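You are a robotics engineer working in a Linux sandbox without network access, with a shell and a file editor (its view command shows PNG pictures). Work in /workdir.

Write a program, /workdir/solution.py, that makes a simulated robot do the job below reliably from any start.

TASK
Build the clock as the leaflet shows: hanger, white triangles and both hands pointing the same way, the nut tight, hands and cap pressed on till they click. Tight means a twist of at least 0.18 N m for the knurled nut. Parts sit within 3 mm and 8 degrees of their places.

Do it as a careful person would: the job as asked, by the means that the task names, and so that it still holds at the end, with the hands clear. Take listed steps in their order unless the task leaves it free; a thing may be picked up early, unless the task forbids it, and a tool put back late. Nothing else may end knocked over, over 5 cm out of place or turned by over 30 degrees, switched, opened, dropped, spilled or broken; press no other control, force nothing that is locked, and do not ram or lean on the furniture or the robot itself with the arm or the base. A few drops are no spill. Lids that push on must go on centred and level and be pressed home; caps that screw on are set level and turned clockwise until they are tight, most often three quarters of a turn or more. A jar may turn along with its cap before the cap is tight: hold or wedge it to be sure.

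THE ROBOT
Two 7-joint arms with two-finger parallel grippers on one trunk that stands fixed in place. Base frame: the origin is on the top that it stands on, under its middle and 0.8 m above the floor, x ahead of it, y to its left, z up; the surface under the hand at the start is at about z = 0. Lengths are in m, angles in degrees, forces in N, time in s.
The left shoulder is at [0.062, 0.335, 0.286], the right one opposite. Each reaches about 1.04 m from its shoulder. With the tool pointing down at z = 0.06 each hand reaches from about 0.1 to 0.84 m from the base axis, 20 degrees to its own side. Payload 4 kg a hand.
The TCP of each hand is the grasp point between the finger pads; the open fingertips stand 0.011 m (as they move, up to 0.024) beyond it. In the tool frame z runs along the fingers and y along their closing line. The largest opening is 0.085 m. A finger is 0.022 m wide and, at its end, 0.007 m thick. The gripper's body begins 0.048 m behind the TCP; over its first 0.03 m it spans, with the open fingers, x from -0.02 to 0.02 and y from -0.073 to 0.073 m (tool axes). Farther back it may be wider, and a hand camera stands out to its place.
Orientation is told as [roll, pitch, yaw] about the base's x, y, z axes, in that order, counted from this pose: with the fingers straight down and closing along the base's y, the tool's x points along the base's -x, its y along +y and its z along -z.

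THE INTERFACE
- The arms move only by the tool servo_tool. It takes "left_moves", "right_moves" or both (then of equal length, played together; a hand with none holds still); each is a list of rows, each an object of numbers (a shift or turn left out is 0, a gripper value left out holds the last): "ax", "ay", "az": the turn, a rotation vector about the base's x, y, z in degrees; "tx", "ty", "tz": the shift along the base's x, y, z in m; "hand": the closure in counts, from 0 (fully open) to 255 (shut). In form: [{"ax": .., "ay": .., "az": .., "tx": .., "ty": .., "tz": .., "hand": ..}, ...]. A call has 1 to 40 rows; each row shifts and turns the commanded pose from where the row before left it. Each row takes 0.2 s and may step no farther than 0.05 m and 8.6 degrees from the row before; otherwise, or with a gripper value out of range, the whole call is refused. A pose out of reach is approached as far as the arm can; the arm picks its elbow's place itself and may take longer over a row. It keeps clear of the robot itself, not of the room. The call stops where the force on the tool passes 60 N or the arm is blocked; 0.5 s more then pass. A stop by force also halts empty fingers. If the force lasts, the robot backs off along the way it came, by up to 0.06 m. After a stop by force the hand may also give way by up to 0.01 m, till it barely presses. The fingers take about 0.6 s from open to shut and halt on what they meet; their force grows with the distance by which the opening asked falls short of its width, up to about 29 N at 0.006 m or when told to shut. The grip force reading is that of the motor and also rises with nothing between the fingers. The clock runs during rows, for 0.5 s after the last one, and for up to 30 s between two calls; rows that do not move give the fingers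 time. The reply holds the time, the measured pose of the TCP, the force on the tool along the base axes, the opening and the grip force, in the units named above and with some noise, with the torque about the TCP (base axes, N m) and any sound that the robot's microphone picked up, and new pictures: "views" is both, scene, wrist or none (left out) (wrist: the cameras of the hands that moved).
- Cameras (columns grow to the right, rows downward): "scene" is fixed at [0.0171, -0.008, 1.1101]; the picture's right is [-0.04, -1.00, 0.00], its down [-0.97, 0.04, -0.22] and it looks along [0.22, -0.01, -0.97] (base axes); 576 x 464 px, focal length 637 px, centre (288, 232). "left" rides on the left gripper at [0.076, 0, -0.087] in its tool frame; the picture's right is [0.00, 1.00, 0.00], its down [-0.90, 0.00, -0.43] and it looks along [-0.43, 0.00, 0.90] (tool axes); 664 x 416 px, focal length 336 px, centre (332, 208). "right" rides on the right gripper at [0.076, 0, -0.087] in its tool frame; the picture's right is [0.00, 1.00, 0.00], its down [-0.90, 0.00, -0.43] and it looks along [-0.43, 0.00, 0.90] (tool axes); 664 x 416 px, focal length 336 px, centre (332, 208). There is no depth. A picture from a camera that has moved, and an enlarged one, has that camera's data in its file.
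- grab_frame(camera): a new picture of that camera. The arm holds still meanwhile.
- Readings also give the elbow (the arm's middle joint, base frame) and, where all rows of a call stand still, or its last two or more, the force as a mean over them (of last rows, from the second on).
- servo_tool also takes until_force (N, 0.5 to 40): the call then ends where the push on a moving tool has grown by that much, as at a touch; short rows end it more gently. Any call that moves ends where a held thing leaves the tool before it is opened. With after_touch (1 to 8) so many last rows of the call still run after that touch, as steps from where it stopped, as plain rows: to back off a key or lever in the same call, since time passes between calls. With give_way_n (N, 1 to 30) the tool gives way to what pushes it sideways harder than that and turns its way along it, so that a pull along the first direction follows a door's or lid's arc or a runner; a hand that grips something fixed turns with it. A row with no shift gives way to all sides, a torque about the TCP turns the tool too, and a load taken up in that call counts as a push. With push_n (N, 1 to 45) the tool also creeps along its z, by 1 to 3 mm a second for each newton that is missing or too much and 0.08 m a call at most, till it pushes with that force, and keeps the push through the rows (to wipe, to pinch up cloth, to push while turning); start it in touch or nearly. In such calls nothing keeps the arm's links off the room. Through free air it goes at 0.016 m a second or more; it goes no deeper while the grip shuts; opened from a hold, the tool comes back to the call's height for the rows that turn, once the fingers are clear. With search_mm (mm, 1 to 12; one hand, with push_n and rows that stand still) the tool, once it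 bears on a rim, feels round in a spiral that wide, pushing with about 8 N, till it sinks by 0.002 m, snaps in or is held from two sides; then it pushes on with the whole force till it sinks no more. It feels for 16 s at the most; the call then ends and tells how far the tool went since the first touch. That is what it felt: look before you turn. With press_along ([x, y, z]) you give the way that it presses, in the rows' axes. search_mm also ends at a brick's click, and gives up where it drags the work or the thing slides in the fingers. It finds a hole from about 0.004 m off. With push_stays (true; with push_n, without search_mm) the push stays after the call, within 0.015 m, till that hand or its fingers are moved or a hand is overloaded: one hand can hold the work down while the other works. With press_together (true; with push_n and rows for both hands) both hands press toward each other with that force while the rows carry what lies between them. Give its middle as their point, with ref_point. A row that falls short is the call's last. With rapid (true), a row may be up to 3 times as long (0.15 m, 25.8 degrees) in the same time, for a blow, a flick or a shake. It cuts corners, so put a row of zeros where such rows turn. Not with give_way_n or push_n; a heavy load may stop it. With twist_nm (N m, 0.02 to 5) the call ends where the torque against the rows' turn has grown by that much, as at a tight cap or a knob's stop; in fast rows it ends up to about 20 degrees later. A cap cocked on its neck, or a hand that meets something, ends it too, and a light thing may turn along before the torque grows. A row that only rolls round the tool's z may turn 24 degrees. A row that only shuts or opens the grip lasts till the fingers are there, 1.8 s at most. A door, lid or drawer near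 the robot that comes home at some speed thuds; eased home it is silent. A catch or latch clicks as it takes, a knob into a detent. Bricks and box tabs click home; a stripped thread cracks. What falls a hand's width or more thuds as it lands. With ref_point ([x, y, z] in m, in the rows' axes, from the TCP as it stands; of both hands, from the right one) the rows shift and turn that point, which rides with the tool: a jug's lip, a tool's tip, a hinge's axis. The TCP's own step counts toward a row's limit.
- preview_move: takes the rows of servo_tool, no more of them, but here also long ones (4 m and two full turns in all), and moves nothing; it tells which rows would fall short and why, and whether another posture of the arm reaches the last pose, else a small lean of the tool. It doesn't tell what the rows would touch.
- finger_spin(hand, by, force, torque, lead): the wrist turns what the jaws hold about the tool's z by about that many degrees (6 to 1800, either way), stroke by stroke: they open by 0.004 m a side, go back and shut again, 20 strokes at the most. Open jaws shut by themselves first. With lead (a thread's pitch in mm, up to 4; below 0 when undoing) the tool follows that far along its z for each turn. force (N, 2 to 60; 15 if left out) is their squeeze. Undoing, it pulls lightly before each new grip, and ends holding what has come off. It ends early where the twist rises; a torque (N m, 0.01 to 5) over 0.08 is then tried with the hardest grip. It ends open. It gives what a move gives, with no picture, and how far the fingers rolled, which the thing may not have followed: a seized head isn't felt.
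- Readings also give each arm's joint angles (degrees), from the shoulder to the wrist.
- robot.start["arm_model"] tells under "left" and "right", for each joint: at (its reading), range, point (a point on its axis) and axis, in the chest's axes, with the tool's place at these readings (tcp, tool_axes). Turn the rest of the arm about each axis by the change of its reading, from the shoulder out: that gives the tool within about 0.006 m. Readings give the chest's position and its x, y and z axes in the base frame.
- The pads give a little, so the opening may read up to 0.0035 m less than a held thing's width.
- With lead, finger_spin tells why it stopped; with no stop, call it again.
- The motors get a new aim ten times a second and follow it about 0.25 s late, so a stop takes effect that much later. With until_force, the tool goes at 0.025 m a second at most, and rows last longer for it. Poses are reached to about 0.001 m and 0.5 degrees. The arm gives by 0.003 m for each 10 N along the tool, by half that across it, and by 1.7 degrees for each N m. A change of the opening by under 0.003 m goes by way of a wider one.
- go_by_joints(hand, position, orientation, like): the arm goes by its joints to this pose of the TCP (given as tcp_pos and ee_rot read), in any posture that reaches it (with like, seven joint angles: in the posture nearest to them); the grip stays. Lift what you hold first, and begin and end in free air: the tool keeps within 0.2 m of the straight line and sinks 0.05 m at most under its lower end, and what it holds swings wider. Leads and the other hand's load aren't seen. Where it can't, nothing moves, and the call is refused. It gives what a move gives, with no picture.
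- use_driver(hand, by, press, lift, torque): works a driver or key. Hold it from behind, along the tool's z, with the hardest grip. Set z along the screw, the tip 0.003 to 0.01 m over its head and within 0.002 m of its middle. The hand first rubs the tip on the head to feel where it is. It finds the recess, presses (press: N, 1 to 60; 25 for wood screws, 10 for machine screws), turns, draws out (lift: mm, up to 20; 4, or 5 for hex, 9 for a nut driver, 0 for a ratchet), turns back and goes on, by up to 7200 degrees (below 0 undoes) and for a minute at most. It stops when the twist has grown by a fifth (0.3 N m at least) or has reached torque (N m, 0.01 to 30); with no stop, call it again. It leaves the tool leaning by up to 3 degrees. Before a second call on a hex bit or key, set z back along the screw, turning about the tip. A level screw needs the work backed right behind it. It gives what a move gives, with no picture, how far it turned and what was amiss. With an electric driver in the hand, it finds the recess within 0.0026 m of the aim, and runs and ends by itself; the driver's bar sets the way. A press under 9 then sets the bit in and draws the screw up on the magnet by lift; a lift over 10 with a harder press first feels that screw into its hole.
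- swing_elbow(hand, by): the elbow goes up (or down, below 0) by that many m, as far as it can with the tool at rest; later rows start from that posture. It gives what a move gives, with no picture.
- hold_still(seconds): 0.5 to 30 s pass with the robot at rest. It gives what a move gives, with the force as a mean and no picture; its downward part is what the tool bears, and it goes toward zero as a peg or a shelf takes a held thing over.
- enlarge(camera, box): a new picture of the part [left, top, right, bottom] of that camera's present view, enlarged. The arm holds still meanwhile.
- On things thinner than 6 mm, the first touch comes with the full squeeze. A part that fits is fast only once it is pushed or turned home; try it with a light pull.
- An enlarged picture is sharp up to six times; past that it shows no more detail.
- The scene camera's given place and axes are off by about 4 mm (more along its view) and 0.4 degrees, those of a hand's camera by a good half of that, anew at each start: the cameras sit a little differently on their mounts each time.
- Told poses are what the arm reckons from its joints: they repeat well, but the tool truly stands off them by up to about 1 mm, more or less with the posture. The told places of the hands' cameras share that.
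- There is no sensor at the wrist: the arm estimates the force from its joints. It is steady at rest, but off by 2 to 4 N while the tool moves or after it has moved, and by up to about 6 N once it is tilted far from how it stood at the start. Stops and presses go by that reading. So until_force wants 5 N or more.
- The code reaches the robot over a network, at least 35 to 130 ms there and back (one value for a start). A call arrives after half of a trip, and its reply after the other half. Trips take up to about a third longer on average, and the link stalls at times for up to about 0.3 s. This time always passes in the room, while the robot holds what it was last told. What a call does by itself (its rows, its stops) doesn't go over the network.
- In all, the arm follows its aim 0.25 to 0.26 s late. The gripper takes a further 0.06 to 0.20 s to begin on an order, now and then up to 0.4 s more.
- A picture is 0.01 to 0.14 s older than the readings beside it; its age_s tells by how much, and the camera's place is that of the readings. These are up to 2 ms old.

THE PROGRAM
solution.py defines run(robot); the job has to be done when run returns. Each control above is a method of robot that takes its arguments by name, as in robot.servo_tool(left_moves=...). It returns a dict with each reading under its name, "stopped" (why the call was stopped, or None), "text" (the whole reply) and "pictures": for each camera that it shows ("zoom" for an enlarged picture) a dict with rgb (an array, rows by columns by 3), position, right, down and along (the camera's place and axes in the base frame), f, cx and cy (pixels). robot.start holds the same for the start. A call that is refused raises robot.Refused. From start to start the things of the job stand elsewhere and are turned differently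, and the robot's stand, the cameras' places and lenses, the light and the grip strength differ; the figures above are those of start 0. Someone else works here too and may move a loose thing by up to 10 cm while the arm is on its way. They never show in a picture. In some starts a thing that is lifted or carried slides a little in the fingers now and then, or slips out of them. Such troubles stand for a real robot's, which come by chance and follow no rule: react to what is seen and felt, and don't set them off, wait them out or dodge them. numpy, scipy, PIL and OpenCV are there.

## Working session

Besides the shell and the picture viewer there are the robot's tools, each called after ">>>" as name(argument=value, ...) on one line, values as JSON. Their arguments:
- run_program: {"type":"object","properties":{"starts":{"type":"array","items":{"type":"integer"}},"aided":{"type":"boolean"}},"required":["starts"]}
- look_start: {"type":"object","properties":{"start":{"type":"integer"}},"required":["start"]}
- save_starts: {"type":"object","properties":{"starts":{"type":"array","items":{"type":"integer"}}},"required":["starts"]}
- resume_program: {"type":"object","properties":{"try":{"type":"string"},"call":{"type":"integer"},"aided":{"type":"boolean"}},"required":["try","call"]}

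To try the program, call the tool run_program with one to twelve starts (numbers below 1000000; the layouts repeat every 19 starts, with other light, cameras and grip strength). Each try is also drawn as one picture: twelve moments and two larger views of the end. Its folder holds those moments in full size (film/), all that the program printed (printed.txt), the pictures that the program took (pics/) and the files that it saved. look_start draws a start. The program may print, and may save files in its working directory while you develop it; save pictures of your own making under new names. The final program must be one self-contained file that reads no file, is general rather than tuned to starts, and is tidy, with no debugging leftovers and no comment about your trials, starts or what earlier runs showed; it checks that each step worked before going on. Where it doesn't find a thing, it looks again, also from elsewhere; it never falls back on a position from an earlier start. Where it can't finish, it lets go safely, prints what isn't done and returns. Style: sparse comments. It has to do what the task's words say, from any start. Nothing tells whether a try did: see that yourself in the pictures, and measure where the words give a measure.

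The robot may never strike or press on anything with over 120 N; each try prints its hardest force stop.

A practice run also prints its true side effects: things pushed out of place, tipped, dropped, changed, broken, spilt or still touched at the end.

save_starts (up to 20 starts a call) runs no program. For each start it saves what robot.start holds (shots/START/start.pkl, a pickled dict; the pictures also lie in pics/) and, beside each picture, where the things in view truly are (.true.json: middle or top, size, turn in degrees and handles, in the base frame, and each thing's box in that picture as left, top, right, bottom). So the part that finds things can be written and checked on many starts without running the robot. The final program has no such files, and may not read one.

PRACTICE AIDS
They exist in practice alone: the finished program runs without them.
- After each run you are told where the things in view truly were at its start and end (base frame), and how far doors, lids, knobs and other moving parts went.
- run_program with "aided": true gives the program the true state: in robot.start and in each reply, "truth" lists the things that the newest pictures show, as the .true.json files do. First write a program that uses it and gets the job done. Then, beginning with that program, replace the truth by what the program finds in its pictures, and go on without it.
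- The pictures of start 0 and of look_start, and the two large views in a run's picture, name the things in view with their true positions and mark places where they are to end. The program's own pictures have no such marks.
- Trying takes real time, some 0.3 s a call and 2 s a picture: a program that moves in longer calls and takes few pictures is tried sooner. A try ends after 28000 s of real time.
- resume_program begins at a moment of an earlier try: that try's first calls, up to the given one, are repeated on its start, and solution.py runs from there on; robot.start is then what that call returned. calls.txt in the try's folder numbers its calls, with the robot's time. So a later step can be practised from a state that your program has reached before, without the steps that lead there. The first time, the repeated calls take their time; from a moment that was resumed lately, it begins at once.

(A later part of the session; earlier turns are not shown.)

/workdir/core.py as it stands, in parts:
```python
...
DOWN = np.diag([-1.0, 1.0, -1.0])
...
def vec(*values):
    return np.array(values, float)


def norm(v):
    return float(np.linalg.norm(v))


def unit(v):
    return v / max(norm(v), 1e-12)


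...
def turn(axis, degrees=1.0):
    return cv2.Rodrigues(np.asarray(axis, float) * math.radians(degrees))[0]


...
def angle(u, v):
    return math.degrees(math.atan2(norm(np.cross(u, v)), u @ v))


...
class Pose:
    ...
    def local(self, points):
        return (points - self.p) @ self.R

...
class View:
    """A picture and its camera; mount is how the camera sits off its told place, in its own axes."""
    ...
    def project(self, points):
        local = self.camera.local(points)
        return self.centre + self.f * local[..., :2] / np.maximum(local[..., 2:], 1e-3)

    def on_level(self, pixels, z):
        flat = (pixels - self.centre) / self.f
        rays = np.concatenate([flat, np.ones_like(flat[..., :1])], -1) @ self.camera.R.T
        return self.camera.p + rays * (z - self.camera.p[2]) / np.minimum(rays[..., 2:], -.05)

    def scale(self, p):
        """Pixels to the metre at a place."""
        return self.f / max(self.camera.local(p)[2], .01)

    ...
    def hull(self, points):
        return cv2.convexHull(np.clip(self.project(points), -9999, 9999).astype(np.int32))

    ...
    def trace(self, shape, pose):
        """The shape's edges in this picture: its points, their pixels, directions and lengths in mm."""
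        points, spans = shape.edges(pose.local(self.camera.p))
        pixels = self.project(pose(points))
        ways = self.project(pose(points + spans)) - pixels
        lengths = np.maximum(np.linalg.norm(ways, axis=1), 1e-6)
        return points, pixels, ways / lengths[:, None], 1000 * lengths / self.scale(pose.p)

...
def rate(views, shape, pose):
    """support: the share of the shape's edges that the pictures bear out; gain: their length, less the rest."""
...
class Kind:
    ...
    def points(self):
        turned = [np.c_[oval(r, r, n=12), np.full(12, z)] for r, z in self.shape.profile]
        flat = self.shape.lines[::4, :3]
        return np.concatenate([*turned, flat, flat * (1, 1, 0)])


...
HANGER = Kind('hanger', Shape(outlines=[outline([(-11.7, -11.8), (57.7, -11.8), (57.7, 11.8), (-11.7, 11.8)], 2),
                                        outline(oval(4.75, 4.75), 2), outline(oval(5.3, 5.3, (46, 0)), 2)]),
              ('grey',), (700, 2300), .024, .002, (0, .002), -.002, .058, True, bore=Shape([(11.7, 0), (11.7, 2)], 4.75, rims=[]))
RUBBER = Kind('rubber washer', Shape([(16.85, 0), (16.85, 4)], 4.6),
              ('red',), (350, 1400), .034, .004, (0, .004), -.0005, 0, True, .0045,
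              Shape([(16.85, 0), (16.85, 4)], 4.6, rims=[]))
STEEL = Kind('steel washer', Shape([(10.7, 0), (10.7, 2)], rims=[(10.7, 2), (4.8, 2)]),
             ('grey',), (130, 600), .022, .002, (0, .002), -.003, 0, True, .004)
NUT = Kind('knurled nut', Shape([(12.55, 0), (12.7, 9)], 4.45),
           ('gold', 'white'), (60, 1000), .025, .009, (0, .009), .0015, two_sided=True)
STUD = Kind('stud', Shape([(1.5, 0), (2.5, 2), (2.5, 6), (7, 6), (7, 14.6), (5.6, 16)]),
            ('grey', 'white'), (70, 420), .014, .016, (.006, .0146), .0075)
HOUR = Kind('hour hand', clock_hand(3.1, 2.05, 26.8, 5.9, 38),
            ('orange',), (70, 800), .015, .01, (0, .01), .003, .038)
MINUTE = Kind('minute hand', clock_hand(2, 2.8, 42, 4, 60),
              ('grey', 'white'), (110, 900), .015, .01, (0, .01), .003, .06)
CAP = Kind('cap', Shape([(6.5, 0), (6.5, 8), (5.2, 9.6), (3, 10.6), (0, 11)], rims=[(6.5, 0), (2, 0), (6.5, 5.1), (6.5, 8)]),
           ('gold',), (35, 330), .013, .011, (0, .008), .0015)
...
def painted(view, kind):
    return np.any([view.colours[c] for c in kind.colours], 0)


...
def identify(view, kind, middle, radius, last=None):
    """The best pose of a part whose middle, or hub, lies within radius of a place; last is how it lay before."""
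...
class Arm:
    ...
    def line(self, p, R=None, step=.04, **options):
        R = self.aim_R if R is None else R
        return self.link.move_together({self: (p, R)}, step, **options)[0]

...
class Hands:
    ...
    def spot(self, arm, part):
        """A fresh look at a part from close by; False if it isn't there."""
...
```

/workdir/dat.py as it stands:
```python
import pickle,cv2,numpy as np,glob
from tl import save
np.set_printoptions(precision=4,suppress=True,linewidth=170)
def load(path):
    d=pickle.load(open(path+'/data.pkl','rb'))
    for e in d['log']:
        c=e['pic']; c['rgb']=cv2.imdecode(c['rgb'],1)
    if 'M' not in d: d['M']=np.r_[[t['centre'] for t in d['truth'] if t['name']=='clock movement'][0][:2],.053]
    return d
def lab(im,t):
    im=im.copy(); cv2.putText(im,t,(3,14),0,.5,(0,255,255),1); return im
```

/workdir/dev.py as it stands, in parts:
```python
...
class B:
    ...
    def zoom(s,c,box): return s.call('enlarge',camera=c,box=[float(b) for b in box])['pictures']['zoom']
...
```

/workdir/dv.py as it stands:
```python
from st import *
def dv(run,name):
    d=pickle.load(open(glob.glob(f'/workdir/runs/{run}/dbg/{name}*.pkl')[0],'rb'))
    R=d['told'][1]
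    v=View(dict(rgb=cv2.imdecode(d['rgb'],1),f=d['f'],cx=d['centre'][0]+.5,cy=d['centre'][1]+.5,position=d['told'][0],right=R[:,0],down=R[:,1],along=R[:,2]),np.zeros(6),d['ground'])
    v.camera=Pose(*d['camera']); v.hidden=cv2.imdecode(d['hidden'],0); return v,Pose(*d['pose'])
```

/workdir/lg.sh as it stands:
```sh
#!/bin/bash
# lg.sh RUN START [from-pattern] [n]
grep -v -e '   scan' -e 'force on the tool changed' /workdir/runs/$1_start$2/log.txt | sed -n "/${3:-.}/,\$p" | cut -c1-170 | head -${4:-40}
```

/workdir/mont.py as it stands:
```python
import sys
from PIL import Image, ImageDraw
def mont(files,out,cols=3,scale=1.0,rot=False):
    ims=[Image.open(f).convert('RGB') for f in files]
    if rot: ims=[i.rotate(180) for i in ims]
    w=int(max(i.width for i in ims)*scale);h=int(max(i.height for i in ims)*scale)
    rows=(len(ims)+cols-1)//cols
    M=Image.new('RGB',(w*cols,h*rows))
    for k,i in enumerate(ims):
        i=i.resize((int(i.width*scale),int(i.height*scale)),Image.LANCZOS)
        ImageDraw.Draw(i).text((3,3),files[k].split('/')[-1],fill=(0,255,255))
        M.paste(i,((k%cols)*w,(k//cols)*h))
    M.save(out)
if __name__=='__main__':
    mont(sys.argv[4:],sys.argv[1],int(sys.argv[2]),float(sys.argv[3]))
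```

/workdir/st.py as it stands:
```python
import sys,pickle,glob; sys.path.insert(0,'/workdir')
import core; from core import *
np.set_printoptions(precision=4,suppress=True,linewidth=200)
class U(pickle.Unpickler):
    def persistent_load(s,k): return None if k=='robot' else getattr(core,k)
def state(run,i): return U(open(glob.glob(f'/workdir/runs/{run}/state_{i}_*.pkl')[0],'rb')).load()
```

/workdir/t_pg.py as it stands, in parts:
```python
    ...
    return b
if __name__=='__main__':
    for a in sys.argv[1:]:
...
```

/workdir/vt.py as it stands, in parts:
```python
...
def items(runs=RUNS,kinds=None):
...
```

View /workdir/runs/033_start116/film.png

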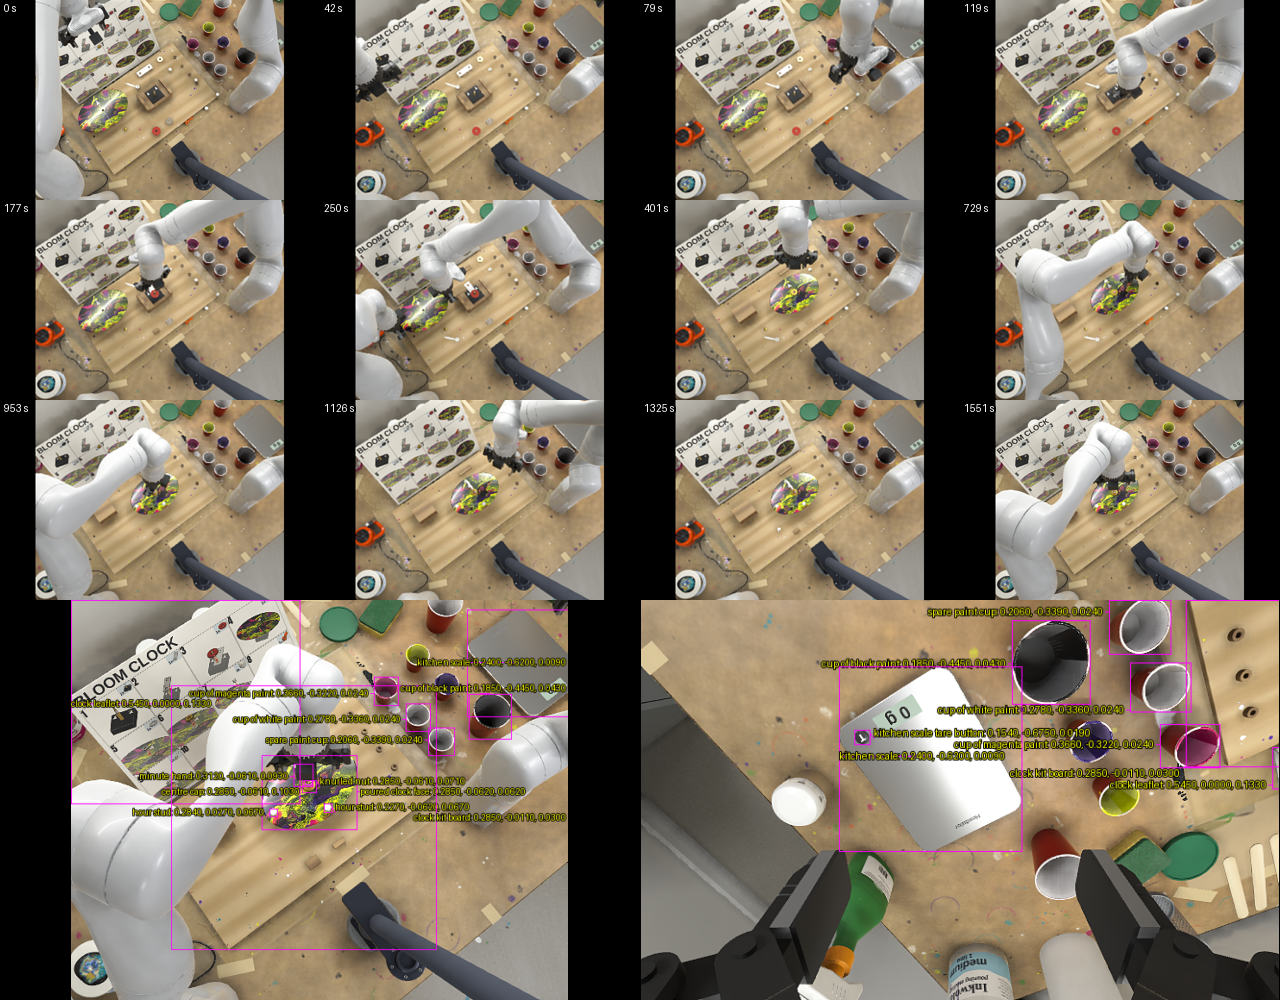

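```bash
cd /workdir; d=runs/033_start116/dbg; python mont.py v/m.png 4 .5 $d/055_hole.jpg $d/056_hand.jpg $d/057_seated.jpg $d/076_shaft.jpg $d/079_seated.jpg $d/087_seated.jpg $d/096_face.jpg $d/103_spot.jpg runs/033_start116/film/08_953s.png runs/033_start116/film/07_729s.png; ./lg.sh 033 116 'DONE stud 1' 24 | cut -c1-140
```

```text
DONE stud 1 674.9 1644 cpu 53
  grasp stud left cost 1.9 direct True slant 0 yaw -20 open 0.027 p [ 0.2381 -0.2391  0.0404]
   spot stud [ 0.2382 -0.2398  0.009 ] s0.91 t0
  grasp stud left cost 0.9 direct True slant 0 yaw -20 open 0.027 p [ 0.2382 -0.2398  0.0404]
   spot stud [ 0.2382 -0.2396  0.009 ] s0.92 t0
   gripped gap 0.0141 force 14.5 at [ 0.0005 -0.0003 -0.0001]
   hand stud was [-0.7 -0.  31.3] now [-0.6  0.  31.3] steady z31.0 s0.65 free z30.5 s0.65 turn 0.3 gap 0.0141
   hand stud was [-0.6  0.  31.3] now [-0.6 -0.  31.3] steady z31.1 s0.65 free z30.9 s0.67 turn 0.6 gap 0.0141
   hole left [0.39 1.92 0.  ] s0.85 [ 0.19  0.13 -0.  ] s0.73
   hand stud was [-0.6 -0.  31.3] now [-0.6 -0.  31.3] steady z31.1 s0.65 free z30.9 s0.67 turn 0.5 gap 0.0141
   stir from [0.94 0.09] to -4.5 F [-0.5 -0.3 -0.1] gap 0.0136
   insert (0, 0) short 2.3 rise 0.0 off [-0.16 -0.71] F [-0.5 -0.3 -0.1] gap 0.0136 []
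  seated stud off [-0.3 -0.4  0.1] yaw -0.0 tilt 0.0 [0.88 0.78 0.25 0.24 0.12]
DONE stud 2 741.8 1744 cpu 73
  grasp stud left cost 1.1 direct True slant 0 yaw 40 open 0.027 p [ 0.1192 -0.2002  0.034 ]
   spot stud [ 0.12   -0.1989  0.    ] s0.95 t0
  grasp stud left cost 0.9 direct True slant 0 yaw 40 open 0.027 p [ 0.12   -0.1989  0.034 ]
   spot stud [ 0.1198 -0.1991  0.    ] s0.94 t0
   gripped gap 0.0141 force 13.5 at [0.0002 0.0003 0.0001]
   hand stud was [-0.2 -0.  34.1] now [-0.4 -0.1 34.1] steady z34.1 s0.77 free z34.1 s0.79 turn 0.2 gap 0.0141
   hand stud was [-0.4 -0.1 34.1] now [-0.4 -0.1 34.1] steady z34.1 s0.75 free z34.1 s0.76 turn 0.5 gap 0.0141
   hole left [ 1.05  2.32 -0.  ] s0.79 [-0.06  0.    0.  ] s0.65
   hand stud was [-0.4 -0.1 34.1] now [-0.3 -0.1 34.1] steady z34.2 s0.67 free z34.3 s0.68 turn 0.5 gap 0.0141
   stir from [ 0.37 -0.01] to -4.7 F [-0.5 -2.2 -0.5] gap 0.0141
```

View /workdir/v/m.png

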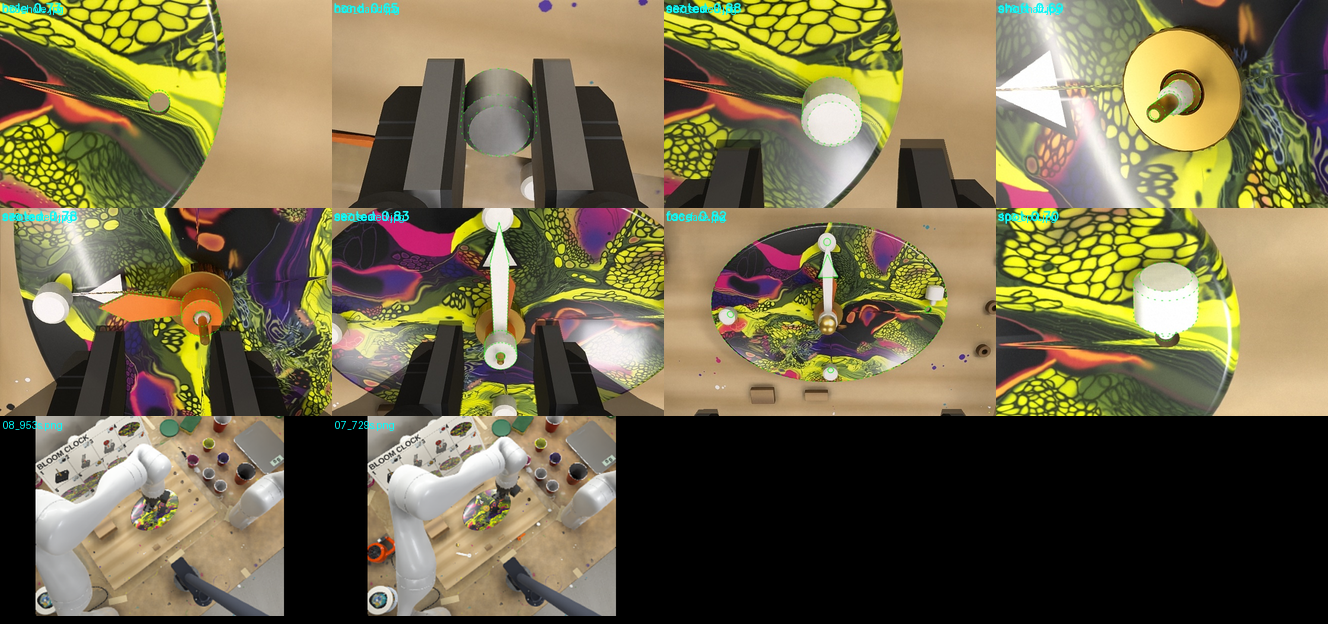

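```bash
cd /workdir; f() { grep -v -e '   scan' -e 'force on the tool changed' -e '^   hand' -e '^   alone'  -e '^  File' -e '^   stop finger' runs/033_start$1/log.txt | sed -n "/$2/,\$p" | cut -c1-${4:-112} | head -$3; };  f 128 'DONE rubber' 40; echo;  f 114 'DONE stud 2' 30; f 118 'DONE rubber' 12; grep -h '   short' runs/033*/log.txt | sed 's/.*(row [0-9]*: //; s/;.*//' | sort | uniq -c
```

```text
DONE rubber washer 206.1 343 cpu 11
  grasp stud right cost 1.1 direct True slant 0 yaw 160 open 0.027 p [ 0.4181 -0.0708  0.0404]
   spot stud [ 0.4191 -0.0699  0.009 ] s0.91 t0
  grasp stud right cost 1.0 direct True slant 0 yaw 160 open 0.027 p [ 0.4191 -0.0699  0.0404]
   spot stud [ 0.4192 -0.0703  0.009 ] s0.79 t0
   gripped gap 0.014 force 25.3 at [-0.0005 -0.0004 -0.0001]
  set down stud [ 0.435  -0.1794  0.0067] tilt 0 short -0.0023
  grasp stud right cost 0.7 direct True slant 0 yaw 180 open 0.027 p [ 0.2618 -0.1233  0.0404]
   spot stud [ 0.263  -0.1222  0.009 ] s0.93 t0
  grasp stud right cost 0.8 direct True slant 0 yaw -180 open 0.027 p [ 0.263  -0.1222  0.0404]
   spot stud [ 0.263  -0.1223  0.009 ] s0.95 t0
   gripped gap 0.014 force 24.4 at [ 0.0006 -0.0004  0.0003]
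  set down stud [0.2551 0.0801 0.0088] tilt 0 short -0.0002
  grasp stud right cost 0.9 direct True slant 0 yaw -90 open 0.027 p [ 0.3343 -0.1529  0.0404]
   spot stud [ 0.3352 -0.1525  0.009 ] s0.89 t0
  grasp stud right cost 0.2 direct True slant 0 yaw -90 open 0.027 p [ 0.3352 -0.1525  0.0404]
   spot stud [ 0.3259 -0.146   0.0136] s0.00 t63
  grasp stud right cost 0.2 direct True slant 0 yaw -90 open 0.027 p [ 0.3352 -0.1525  0.0404]
   spot stud [ 0.3318 -0.146   0.0156] s0.00 t65
  shun
   short 27 right hand would fall short: row 24, 25, 26 (row 24: joint 6 at its end (1 is at the shoulder); shor
   short 21 right hand would fall short: row 1, 2, 3 (row 1: joint 6 at its end (1 is at the shoulder); short by
DONE clearing round the movement 396.5 705 cpu 71

DONE stud 2 633.7 1287 cpu 39
  grasp stud left cost 11.1 direct False slant 60 yaw 0 open 0.027 p [ 0.1319 -0.1777  0.0225]
   short 27 left hand would fall short: row 10, 11, 12, 13, 14, 15, 16, 17, 18, 19, 20, 21, 23, 24, 25, 26 (row 
   refused it found no way there; nothing moved
  shun
  grasp stud right cost 12.5 direct False slant 60 yaw 140 open 0.027 p [ 0.1532 -0.1855  0.0225]
   spot stud [ 0.1437 -0.1758  0.016 ] s0.90 t180
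  grasp stud right cost 11.4 direct False slant 60 yaw 140 open 0.027 p [ 0.1529 -0.1836  0.0225]
   spot stud [ 0.1448 -0.1762  0.016 ] s0.83 t180
   gripped gap 0.014 force 16.8 at [ 0.0004 -0.0003 -0.0006]
  set down stud [ 0.2098 -0.1821  0.0234] tilt 90 short -0.0006
  grasp stud left cost 7.1 direct False slant 15 yaw -60 open 0.027 p [ 0.2174 -0.1953  0.0416]
   spot stud [ 0.2058 -0.1833  0.0164] s0.83 t90
  grasp stud left cost 6.6 direct False slant 15 yaw -62 open 0.027 p [ 0.2123 -0.1975  0.0363]
   spot stud [ 0.2062 -0.1838  0.0175] s0.81 t91
   gripped gap 0.0135 force 19.6 at [-0.0001 -0.0002 -0.0004]
  set down stud [ 0.2119 -0.2252  0.0115] tilt 47 short 0.0004
  grasp stud right cost 2.9 direct True slant 47 yaw 105 open 0.027 p [ 0.2222 -0.241   0.0373]
   spot stud [ 0.2108 -0.2248  0.0096] s0.92 t47
  grasp stud right cost 2.8 direct True slant 47 yaw 105 open 0.027 p [ 0.2219 -0.2418  0.0365]
   spot stud [ 0.2111 -0.225   0.0094] s0.91 t47
   gripped gap 0.014 force 19.7 at [0.0003 0.0003 0.0001]
   hole right [0.12 1.5  0.  ] s0.85 [ 0.01 -0.    0.  ] s0.71
   stir from [-0.25 -0.29] to -3.8 F [0.1 0.9 2.1] gap 0.014
   insert (0, 0) short 2.5 rise 0.0 off [ 0.65 -0.69] F [0.1 0.9 2.1] gap 0.014 []
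  seated stud off [-1.1 -1.  -0. ] yaw -0.0 tilt 0.1 [0.91 0.19 0.26 0.12 0.13]
DONE stud 3 790.1 1478 cpu 60
DONE rubber washer 161.2 283 cpu 10
  grasp stud right cost 1.8 direct True slant 0 yaw 50 open 0.027 p [0.2898 0.089  0.0404]
   spot stud [0.2936 0.0901 0.009 ] s0.94 t0
  grasp stud right cost 1.9 direct True slant 0 yaw 50 open 0.027 p [0.2917 0.0878 0.0404]
   spot stud [0.2958 0.0899 0.008 ] s0.00 t18
  grasp stud right cost 1.9 direct True slant 0 yaw 50 open 0.027 p [0.2917 0.0878 0.0404]
   spot stud [0.2937 0.0905 0.009 ] s0.94 t0
  grasp stud right cost 2.1 direct True slant 0 yaw 50 open 0.027 p [0.2918 0.0882 0.0404]
   spot stud [0.2968 0.0967 0.0165] s0.00 t102
  grasp stud right cost 2.1 direct True slant 0 yaw 50 open 0.027 p [0.2918 0.0882 0.0404]
   spot stud [0.2932 0.0907 0.009 ] s0.94 t0
  grasp stud right cost 2.0 direct True slant 0 yaw 50 open 0.027 p [0.2913 0.0884 0.0404]
     30 joint 6 at its end (1 is at the shoulder)
      7 the arm would meet the other arm
```

```bash
cd /workdir; ls runs/033_start132/dbg | grep jpg | sed -n 15,18p;  ls runs/033_start118/dbg | grep jpg | sed -n 15,18p; ls runs/033_start123/dbg | grep jpg | sed -n 25,28p; python - <<'E'
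import json,glob,numpy as np
# zooms of 117 that look at the nut, of 130 at the cap
for run,p in (('033_start117',(.459,-.273,.015)),('033_start130',(.193,.247,.012)),('033_start120',(.279,.038,.025))):
  for f in sorted(glob.glob(f'runs/{run}/pics/*zoom.json')):
    j=json.load(open(f))
    k=list(j.keys())
    try:
        d=np.array(p)-j['position']; z=d@j['along']; u=j['f']*(d@j['right'])/z+j['cx']; v=j['f']*(d@j['down'])/z+j['cy']
    except Exception as e: print(j); break
    if abs(u-332)<90 and abs(v-208)<90: print(f,round(u),round(v))
E
```

```text
015_spot.jpg
016_spot.jpg
017_spot.jpg
018_hand.jpg
015_spot.jpg
016_spot.jpg
017_spot.jpg
018_spot.jpg
025_hand.jpg
026_hand.jpg
027_spot.jpg
028_spot.jpg
runs/033_start130/pics/038_zoom.json 316 200
runs/033_start120/pics/166_zoom.json 326 205
runs/033_start120/pics/220_zoom.json 339 210
runs/033_start120/pics/228_zoom.json 325 193
runs/033_start120/pics/234_zoom.json 346 213
runs/033_start120/pics/274_zoom.json 326 204
runs/033_start120/pics/328_zoom.json 341 209
runs/033_start120/pics/337_zoom.json 325 190
runs/033_start120/pics/342_zoom.json 346 211
```

```bash
cd /workdir; python - <<'E'
import json,glob,numpy as np,subprocess
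fs=[]
for run,p in (('033_start117',(.459,-.273,.015)),):
  for f in sorted(glob.glob(f'runs/{run}/pics/*zoom.json')):
    j=json.load(open(f))
    d=np.array(p)-j['position']; z=d@j['along']; u=j['f']*(d@j['right'])/z+j['cx']; v=j['f']*(d@j['down'])/z+j['cy']
    if 0<u<664 and 0<v<416: print(f,round(u),round(v)); fs.append(f[:-4]+'png')
fs=fs[:2]+['runs/033_start130/pics/038_zoom.png','runs/033_start120/pics/166_zoom.png','runs/033_start120/pics/220_zoom.png','runs/033_start132/dbg/021_spot.jpg','runs/033_start132/dbg/022_spot.jpg','runs/033_start118/dbg/016_spot.jpg','runs/033_start123/dbg/028_spot.jpg']
import os
fs=[f if os.path.exists(f) else sorted(glob.glob(os.path.dirname(f)+'/*spot.jpg'))[12] for f in fs]
subprocess.run(['python','mont.py','v/m.png','3','.66']+fs)
E
```

```text
runs/033_start117/pics/029_zoom.json 137 361
runs/033_start117/pics/032_zoom.json 137 211
runs/033_start117/pics/177_zoom.json 455 335
```

View /workdir/v/m.png

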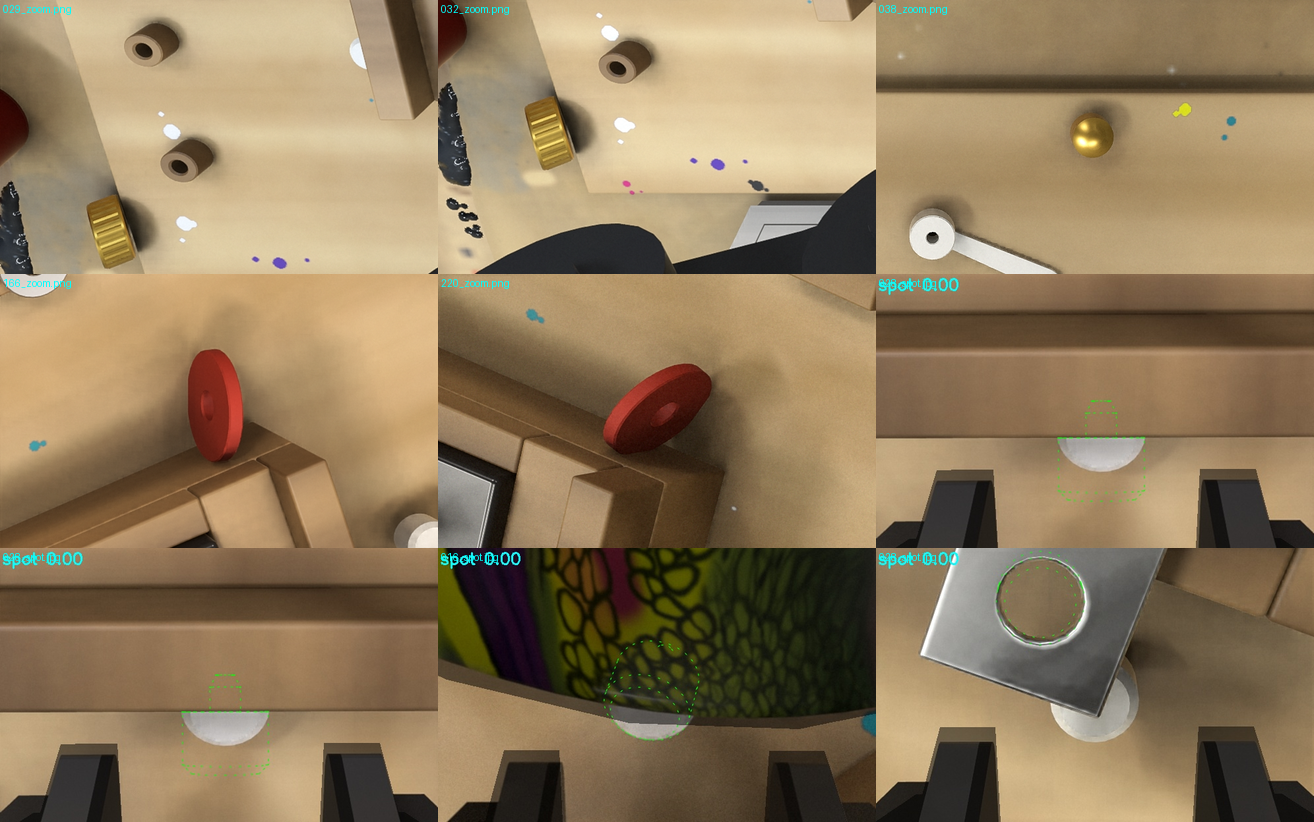

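```bash
cd /workdir; cat >> dv.py <<'E'
import json
def pv(run,name,b,arm=None):
    "a saved program picture as a View, with the mount of the arm of builder b"
    f=glob.glob(f'/workdir/runs/{run}/pics/{name}*.json')[0]; j=json.load(open(f)); j['rgb']=cv2.imread(f[:-4]+'png')[...,::-1].copy()
    a=b.arms[arm=='right']
    return View(j,a.mount,a.ground)
def draw(v,shape,pose,out='v/t.png'):
    im=np.ascontiguousarray(v.rgb).copy(); im[v.hidden>0]//=2
    if pose is not None:
      _,px,w,_=v.trace(shape,pose)
      for p,ww in zip(px,w): cv2.line(im,tuple(np.clip((p-ww*1.5)*16,-1e6,1e6).astype(int)),tuple(np.clip((p+ww*1.5)*16,-1e6,1e6).astype(int)),(0,255,0),1,cv2.LINE_AA,4)
    cv2.imwrite(out,im[...,::-1]); return out
E
python - <<'E'
from dv import *
b=state('033_start117',1)
v=pv('033_start117','032',b,'left')
print(v.ground,b.arms[1].ground)
t=v.tint-v.ground
for n,(x,y) in dict(nut=(165,200),nut2=(150,180),nut3=(180,230),board=(400,200),table=(80,280),tube=(300,85)).items(): print(n,t[y-3:y+4,x-3:x+4].mean((0,1)),v.rgb[y,x])
p=v.on_level(vec(165,200),.012); print(p)
f=identify(v,NUT,p,.008); print(f.pose.p,f.pose.tilt,f.support,f.gain, rate([v],NUT.shape,f.pose).support)
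draw(v,NUT.shape,f.pose)
m=painted(v,NUT); cv2.imwrite('v/t2.png',m.astype(np.uint8)*255)
f=identify(v,NUT,vec(.461,-.272,.012),.008); print(f.pose.p,f.pose.tilt,f.support,f.gain, rate([v],NUT.shape,f.pose).support)
E
python mont.py v/m.png 2 .8 v/t.png v/t2.png; grep -n 'scan' runs/033_start117/log.txt | head -8; sed -n 28,34p runs/033_start117/calls.txt
```

```text
[ 0.1161 -0.2319] [ 0.1333 -0.2326]
nut [ 0.0569 -0.5111] [193 162  80]
nut2 [ 0.1252 -0.5995] [131  96  33]
nut3 [ 0.07  -0.525] [156 128  56]
board [-0.0283  0.0296] [230 211 169]
table [-0.0535  0.0733] [185 173 146]
tube [ 0.1395 -0.1489] [78 57 35]
[ 0.4574 -0.2738  0.012 ]
[ 0.4605 -0.2789  0.0071] 49.02253622181925 0.0 -1000.0 0.4118218758673943
[ 0.4615 -0.2771  0.0086] 51.91560656612703 0.0 -1000.0 0.4593734823867389
3:   scan minute hand [0.191 0.17  0.012] s0.93 g137 t0
4:   scan hour hand [ 0.416 -0.298  0.012] s0.00 g-1000 t99
5:   scan hour hand [0.276 0.136 0.012] s0.89 g96 t0
6:   scan knurled nut [ 0.127 -0.17   0.012] s0.00 g-1000 t88
7:   scan knurled nut [ 0.461 -0.272  0.012] s0.00 g-1000 t52
8:   scan knurled nut [ 0.201 -0.154  0.012] s0.00 g-1000 t43
9:   scan knurled nut [ 0.212 -0.092  0.012] s0.00 g-1000 t20
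10:   scan knurled nut [0.283 0.307 0.012] s0.00 g-1000 t89
28 35.1 s enlarge
29 35.3 s enlarge
30 35.5 s enlarge
31 35.7 s enlarge
32 35.9 s enlarge
33 36.5 s enlarge
34 37.1 s preview_move
```

View /workdir/v/m.png

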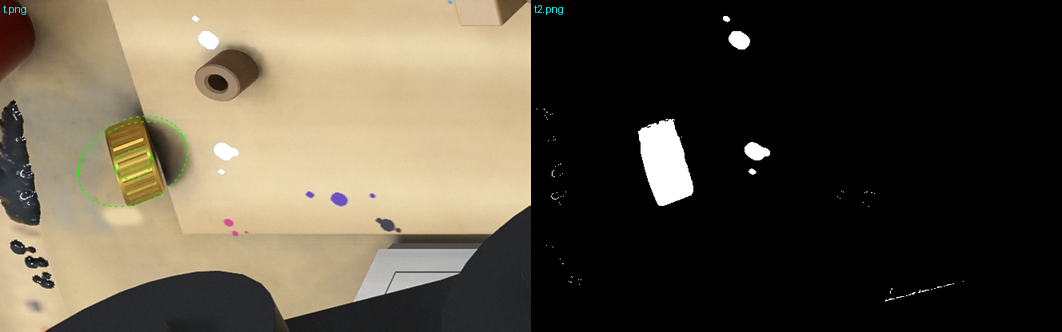

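```bash
cd /workdir; cat t_id.py; cat truth.py; cat ed.py; cat lay.py | head -30
```

```text
from vt import *
import time
rng=np.random.default_rng(0); bad=[]; st={}
for r,k,t,p,vs in items(kinds=sys.argv[1:] or None):
    kind=KINDS[k]
    for n,v in vs.items():
        c=np.array(t['centre']); t0=time.time()
        f=identify(v,kind,c+rng.normal(0,1,3)*[.002,.002,.003],.008+kind.length*.55)
        mid=f.pose(kind.middle+X*(kind.length-kind.width/2)/2*(kind.length>0))
        e=mid-c; ok=norm(e)<(.012 if 'far' in n else .005) and abs(f.pose.tilt-t['tilt'])<10 and f.support>.55
        if kind.length and t['tilt']==0: ok&=abs(wrap(f.pose.yaw-p.yaw))<5
        st.setdefault((k,n[:3]),[]).append((ok,f.support,norm(e)*1e3,abs(f.pose.tilt-t['tilt']),time.time()-t0))
        if not ok: bad.append(draw(v,kind.shape,f.pose,260,text=f'{r} {k} {n} {f.support:.2f} t{f.pose.tilt:.0f} e{norm(e)*1e3:.0f}'[2:]))
for k,a in st.items():
    a=np.array(a); g=a[a[:,0]>0]; print(k,len(g),'/',len(a),'sup min/med',g[:,1].min().round(2),np.median(g[:,1]).round(2),'err',np.percentile(g[:,2],[50,95]).round(1),'tilt',np.percentile(g[:,3],[50,95]).round(1),'t',a[:,4].mean().round(2))
print(len(bad))
if bad: save(bad[:42],'v/a.png',7)
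import json,glob,numpy as np
def things(s):
    out=[]
    for f in glob.glob(f'/workdir/shots/{s%19}/pics/*.true.json'):
        for t in json.load(open(f))['things']:
            if not any(o['name']==t['name'] and np.linalg.norm(np.array(o['centre'])-t['centre'])<.003 for o in out): out.append(t)
    return out
def sub(f,a,b,n=1):
    f='/workdir/src/'+[x for x in __import__('os').listdir('/workdir/src') if x.startswith(f)][0]
    s=open(f).read(); assert s.count(a)>=1,(f,a); assert n==0 or s.count(a)==1,('many',a); open(f,'w').write(s.replace(a,b))
def between(f,a,b,new):
    f='/workdir/src/'+[x for x in __import__('os').listdir('/workdir/src') if x.startswith(f)][0]
    s=open(f).read(); i=s.index(a); j=s.index(b,i+1) if b else len(s); open(f,'w').write(s[:i]+new+s[j:])
import numpy as np,cv2
from truth import things
from PIL import Image
ims=[];S=420
col={'hour stud':(255,255,255),'knurled nut':(255,255,0),'hour hand':(255,128,0),'minute hand':(200,200,255),'centre cap':(255,0,255)}
for s in range(19):
    T=things(s); im=np.full((290,400,3),60,np.uint8)
    px=lambda x,y:(int(200-y*S),int(270-x*S))
    off={'clock kit board':(0,0),'clock movement':(0,-.05),'poured clock face':(.065,.15),'clock hanger':(.118,-.085),'rubber washer':(-.118,.03)}
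    b=[np.array(t['centre'][:2])-off[t['name']] for t in T if t['name'] in off][0]
    print(s,b,sum(t['name'] in col for t in T))
    cv2.rectangle(im,px(b[0]+.155,b[1]+.26),px(b[0]-.155,b[1]-.26),(150,120,80),1)
    m=(b[0],b[1]-.05)
    cv2.rectangle(im,px(m[0]+.04,m[1]+.062),px(m[0]-.04,m[1]-.062),(150,120,80),1)
    cv2.ellipse(im,px(*m),(int(.105*S),int(.072*S)),0,0,360,(0,150,0),1)
    cv2.ellipse(im,px(b[0]+.065,b[1]+.15),(int(.105*S),int(.072*S)),0,0,360,(0,255,0),1)
    for p in((0,0),(.062,.335),(.062,-.335)): cv2.circle(im,px(*p),int(.05*S),(128,128,128),1)
    cv2.rectangle(im,px(.08,.03),px(-.04,-.03),(128,128,128),1)
    for t in T:
        c=t['centre']
        if t['name'] in col:
            if 'hand' in t['name']:
                a=np.radians(t['yaw']);u=np.array([-np.sin(a),np.cos(a)]);L=.046 if 'hour' in t['name'] else .068
                h=np.array(c[:2])-u*(L/2-.0075);cv2.circle(im,px(*h),3,col[t['name']],-1);cv2.line(im,px(*h),px(*(h+u*(L-.0075))),col[t['name']],2)
            else: cv2.circle(im,px(*c[:2]),int(t['size'][0]/2*S+.5),col[t['name']],-1)
            if t.get('tilt',0)>5: cv2.putText(im,str(t['tilt']),px(c[0],c[1]-.015),0,.35,(255,80,80))
        elif t['name'] in('clock hanger','rubber washer','steel washer'): cv2.circle(im,px(*c[:2]),5,(0,200,200),1)
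        elif t['name'] not in('clock kit board','clock leaflet','clock movement','poured clock face'): cv2.circle(im,px(*c[:2]),int(min(t.get('size',[.01,.01])[:2])/2*S),(255,0,0),1)
    cv2.putText(im,str(s),(3,15),0,.6,(0,255,255)); cv2.rectangle(im,(0,0),(399,289),(0,0,0)); ims.append(im)
ims.append(ims[0]*0)
```

```bash
cd /workdir; cp -r src src_033; cat vt.py | head -40; cat > syn.py <<'E'
"""synthetic parts on real backgrounds"""
from dv import *
import time,random
COL={NUT:(190,150,55),CAP:(200,155,50),STUD:(228,224,220),MINUTE:(228,224,220),HOUR:(235,115,30),RUBBER:(170,45,35),STEEL:(165,165,168),HANGER:(185,185,188)}
def faces(kind):
    s=kind.shape; F=[]; n=36; t=np.linspace(0,2*np.pi,n+1); ring=lambda r,z:np.c_[r*np.cos(t),r*np.sin(t),np.full(n+1,z)]
    prof=[tuple(p) for p in s.profile]
    if prof:
        b=s.bore or (.0048 if kind is STEEL else 0)
        prof=[(b,prof[0][1])]+prof+[(b,prof[-1][1])]+([(b,prof[0][1])] if b else [])
        if kind is CAP: prof=[(0,.006),(.002,.006),(.002,0)]+prof[1:]
        for (r0,z0),(r1,z1) in zip(prof,prof[1:]):
            a,c=ring(r0,z0),ring(r1,z1)
            F+=[np.array([a[i],a[i+1],c[i+1],c[i]]) for i in range(n)]
    if kind.length:
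        if kind is HANGER: poly=np.array([(-11.7,-11.8),(57.7,-11.8),(57.7,11.8),(-11.7,11.8)])/1e3
        else:
            root,knee,wide,tip=(2.05,26.8,5.9,38) if kind is HOUR else (2.8,42,4,60)
            r7=root+(wide-root)*7/knee
            poly=np.array([(7,-r7),(knee,-wide),(tip,0),(knee,wide),(7,r7)])/1e3
        lo,hi=np.c_[poly,np.zeros(len(poly))],np.c_[poly,np.full(len(poly),.002)]
        F+=[hi,lo[::-1]]+[np.array([lo[i-1],lo[i],hi[i],hi[i-1]]) for i in range(len(poly))]
    return F
def render(v,kind,pose,rng):
    H,W=v.rgb.shape[:2]; img=v.rgb.astype(np.float32).copy(); zb=np.full((H,W),9.,np.float32); out=img.copy(); m=np.zeros((H,W),bool)
    pts=pose(kind.points); sh=np.zeros((H,W),np.float32); g=pts.copy(); g[:,:2]+=(pts[:,2:]-pts[:,2].min())*rng.normal(0,.3,2); g[:,2]=pts[:,2].min()
    cv2.fillConvexPoly(sh,v.hull(g),1); img*=1-(.15 if kind.length else .35)*cv2.GaussianBlur(sh,(0,0),.003*v.scale(pose.p))[...,None]; out=img.copy()
    L=unit(Z+rng.normal(0,.4,3)); gain=np.median(v.rgb[...,1])/180*rng.uniform(.85,1.15); cast=np.exp(np.r_[v.ground[0]-.15,0,v.ground[1]+.3]*.8)
    for f in faces(kind):
        P=pose(f); n=np.cross(P[2]-P[0],P[-1]-P[1])
        if norm(n)<1e-12: continue
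        n=unit(n)
        if n@(v.camera.p-P[0])<=0: continue
        px=v.project(P); x0,y0=np.clip(px.min(0).astype(int)-1,0,(W-1,H-1)); x1,y1=np.clip(px.max(0).astype(int)+2,0,(W,H))
        if x1<=x0 or y1<=y0: continue
        k=np.zeros((y1-y0,x1-x0),np.uint8); cv2.fillConvexPoly(k,np.round((px-(x0,y0))*16).astype(np.int32),1,8,4)
        yy,xx=np.nonzero(k); yy=yy+y0; xx=xx+x0
        rays=np.c_[(xx-v.centre[0])/v.f,(yy-v.centre[1])/v.f,np.ones(len(xx))]@v.camera.R.T
        d=((P[0]-v.camera.p)@n)/(rays@n); d=np.clip(d,v.camera.local(P)[:,2].min(),v.camera.local(P)[:,2].max())
        if kind is HANGER:
            q=pose.local(v.camera.p+rays*d[:,None]); ok=(np.hypot(q[:,0],q[:,1])>.00475)&(np.hypot(q[:,0]-.046,q[:,1])>.0053)
        else: ok=True
        ok=ok&(d<zb[yy,xx]); yy,xx=yy[ok],xx[ok]; zb[yy,xx]=d[ok]
        out[yy,xx]=np.array(COL[kind])*cast*gain*(.55+.12*n[2]+.35*max(0,n@L))
    out=cv2.GaussianBlur(out,(0,0),.8)+rng.normal(0,1.5,out.shape)
    return np.clip(out,0,255).astype(np.uint8)
def background(rng):
    s=rng.choice([117,120,130,123,132]); run=f'033_start{s}'; b=state(run,1)
    im=cv2.imread(sorted(glob.glob(f'runs/{run}/pics/*_left.png'))[1])[...,::-1]
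    return b,im
_bg=None
def cases(kind,n,seed=0):
    rng=np.random.default_rng(seed)
    for i in range(n):
        base=np.array([205,172,125])*rng.uniform(.7,1.1); H,W=416,664
        bg=np.ones((H,W,3),np.float32)*base*(1+.06*cv2.resize(rng.normal(0,1,(14,3)).astype(np.float32),(W,H),interpolation=cv2.INTER_CUBIC))[...,None]
        if rng.random()<.6:
            a=rng.uniform(0,6.3); yy,xx=np.mgrid[:H,:W]; d=(xx-332)*np.cos(a)+(yy-208)*np.sin(a)-rng.uniform(30,150); bg[d>0]*=np.array([.85,.85,.9])
        for _ in range(5): cv2.circle(bg,(int(rng.uniform(0,W)),int(rng.uniform(0,H))),int(rng.uniform(2,10)),[(235,235,240),(90,40,170),(200,200,40)][rng.integers(3)],-1)
        tilts={NUT:[0,90,'r'],RUBBER:[0,90,'r'],STEEL:[0,'s'],HANGER:[0,'s'],STUD:[0,47,90,180,'r'],CAP:[0,90,180,'r'],HOUR:[0,180,'r','r'],MINUTE:[0,180,'r','r']}[kind]
        t=tilts[i%len(tilts)]; t=rng.uniform(10,90 if kind.two_sided else 170) if t=='r' else rng.uniform(10,60) if t=='s' else t
        R=turn(Z,rng.uniform(0,360))@turn(Y if not kind.length or rng.random()<.3 else X,t)@turn(Z,rng.uniform(-25,25))
        pose=Pose(vec(.3,0,.009-(kind.points@R.T)[:,2].min()),R)
        sl=rng.uniform(5,45); far=rng.uniform(.2,.45); C=turn(Z,rng.uniform(0,360))@turn(Y,sl)@DOWN
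        mid=pose(kind.middle+kind.length/3*X); span=.085 if i%2 else .045+.8*kind.length
        v=View(dict(rgb=np.clip(bg,0,255).astype(np.uint8),f=min(2016,416/span*far),cx=332,cy=208,position=mid-far*C[:,2],right=C[:,0],down=C[:,1],along=C[:,2]),np.zeros(6),np.log((base[::2]+12)/(base[1]+12)))
        v.rgb=render(v,kind,pose,rng)
        yield v,pose,v.on_level(v.project(mid),.012)+rng.normal(0,.0015,3)*[1,1,0]
def test(kind,n=40):
    good=0; bad=[]; t0=time.time()
    for v,pose,p in cases(kind,n):
        f=identify(v,kind,p,.008+.55*kind.length)
        e=angle(f.pose.axis,pose.axis); e=min(e,180-e) if kind.two_sided else e
        c=kind.middle+(kind is HANGER)*.023*X
        px=norm(v.project(f.pose(c))-v.project(pose(c)))/v.scale(pose.p)
        ok=e<12 and px<.002 and f.support>.6; good+=ok
        if not ok:
            draw(v,kind.shape,f.pose,'v/t.png'); im=cv2.imread('v/t.png')[58:358,182:482].copy()
            cv2.putText(im,f't{pose.tilt:.0f}/{f.pose.tilt:.0f} e{e:.0f} s{f.support:.2f}/{rate([v],kind.shape,pose).support:.2f}',(2,18),0,.55,(255,0,0),2); bad.append(cv2.resize(im,(200,200),interpolation=cv2.INTER_AREA))
    print(kind.name,good,'/',n,round((time.time()-t0)/n,2),'s',flush=True); return bad
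if __name__=='__main__':
    bad=sum([test(getattr(core,k)) for k in sys.argv[1:]],[])[:42]
    bad+=[np.zeros((200,200,3),np.uint8)]*(-len(bad)%7)
    if bad: cv2.imwrite('v/m.png',np.vstack([np.hstack(bad[i:i+7]) for i in range(0,len(bad),7)]))
E
python syn.py NUT STUD CAP HOUR MINUTE RUBBER STEEL HANGER
```

```text
import sys; sys.path.insert(0,'/workdir')
from dat import *
from core import *
def draw(v,shape,pose,crop=None,col=(0,255,0),text='',im=None,up=1):
    im=v.rgb.copy() if im is None else im
    if up!=1: im=cv2.resize(im,None,fx=up,fy=up,interpolation=cv2.INTER_CUBIC)
    _,px,w,l=v.trace(shape,pose)
    for p,ww in zip(px,w):
        a=((p+.5)*up-.5-ww*1.5)*16; b=((p+.5)*up-.5+ww*1.5)*16
        cv2.line(im,tuple(np.clip(a,-1e6,1e6).astype(int)),tuple(np.clip(b,-1e6,1e6).astype(int)),col,1,cv2.LINE_AA,4)
    if crop:
        c=((px.min(0)+px.max(0))/2*up).astype(int); im=cv2.getRectSubPix(im,(crop,crop),(float(c[0]),float(c[1])))
    return lab(im,text)
RUNS=[f'runs/018_start{s}' for s in (0,1,2,3,7,8,9,12,13,14,15,18)]+['runs/017_start4']
K={'hour stud':('stud',.008),'knurled nut':('nut',.0045),'hour hand':('hour',.005),'minute hand':('minute',.005),'centre cap':('cap',.0055),'clock hanger':('hanger',.001),'rubber washer':('rubber',.002),'steel washer':('steel',.001)}
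def items(runs=RUNS,kinds=None):
    MT=pickle.load(open('/workdir/mounts.pkl','rb'))
    for r in runs:
        d=load('/workdir/'+r)
        G={}
        for e in d['log']:
            if e['tag']=='surveyB': v=View(e['pic'],np.zeros(6)); G[e['arm']]=v.table_tint
        for t in d['truth']:
            if t['name'] not in K: continue
            k,h=K[t['name']]
            if kinds and k not in kinds: continue
            c=np.array(t['centre']); z=t['foot_top_z'][0] if t['tilt']==0 else c[2]-h
            R=turn(Z,t['yaw']+90); p=at_height(c,z)
            if k in('hour','minute'): p=p-R[:,0]*(t['size'][1]/2-.0075)
            if k=='hanger': R=turn(Z,90); p=p-R[:,0]*.023
            vs={e['tag'].split()[0]+e['arm'][0]:View(e['pic'],MT[r]['mount'][e['arm']],G.get(e['arm'])) for e in d['log'] if e['P'] is not None and norm(e['P']-c)<.003 and t['name'] in e['tag']}
            yield r[9:],k,t,Pose(p,R),vs
KINDS=dict(stud=STUD,nut=NUT,hour=HOUR,minute=MINUTE,cap=CAP,hanger=HANGER,rubber=RUBBER,steel=STEEL)
knurled nut 38 / 40 0.15 s
stud 37 / 40 0.17 s
cap 17 / 40 0.15 s
hour hand 38 / 40 0.8 s
minute hand 34 / 40 1.0 s
rubber washer 21 / 40 0.14 s
steel washer 32 / 40 0.11 s
hanger 32 / 40 0.55 s
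```

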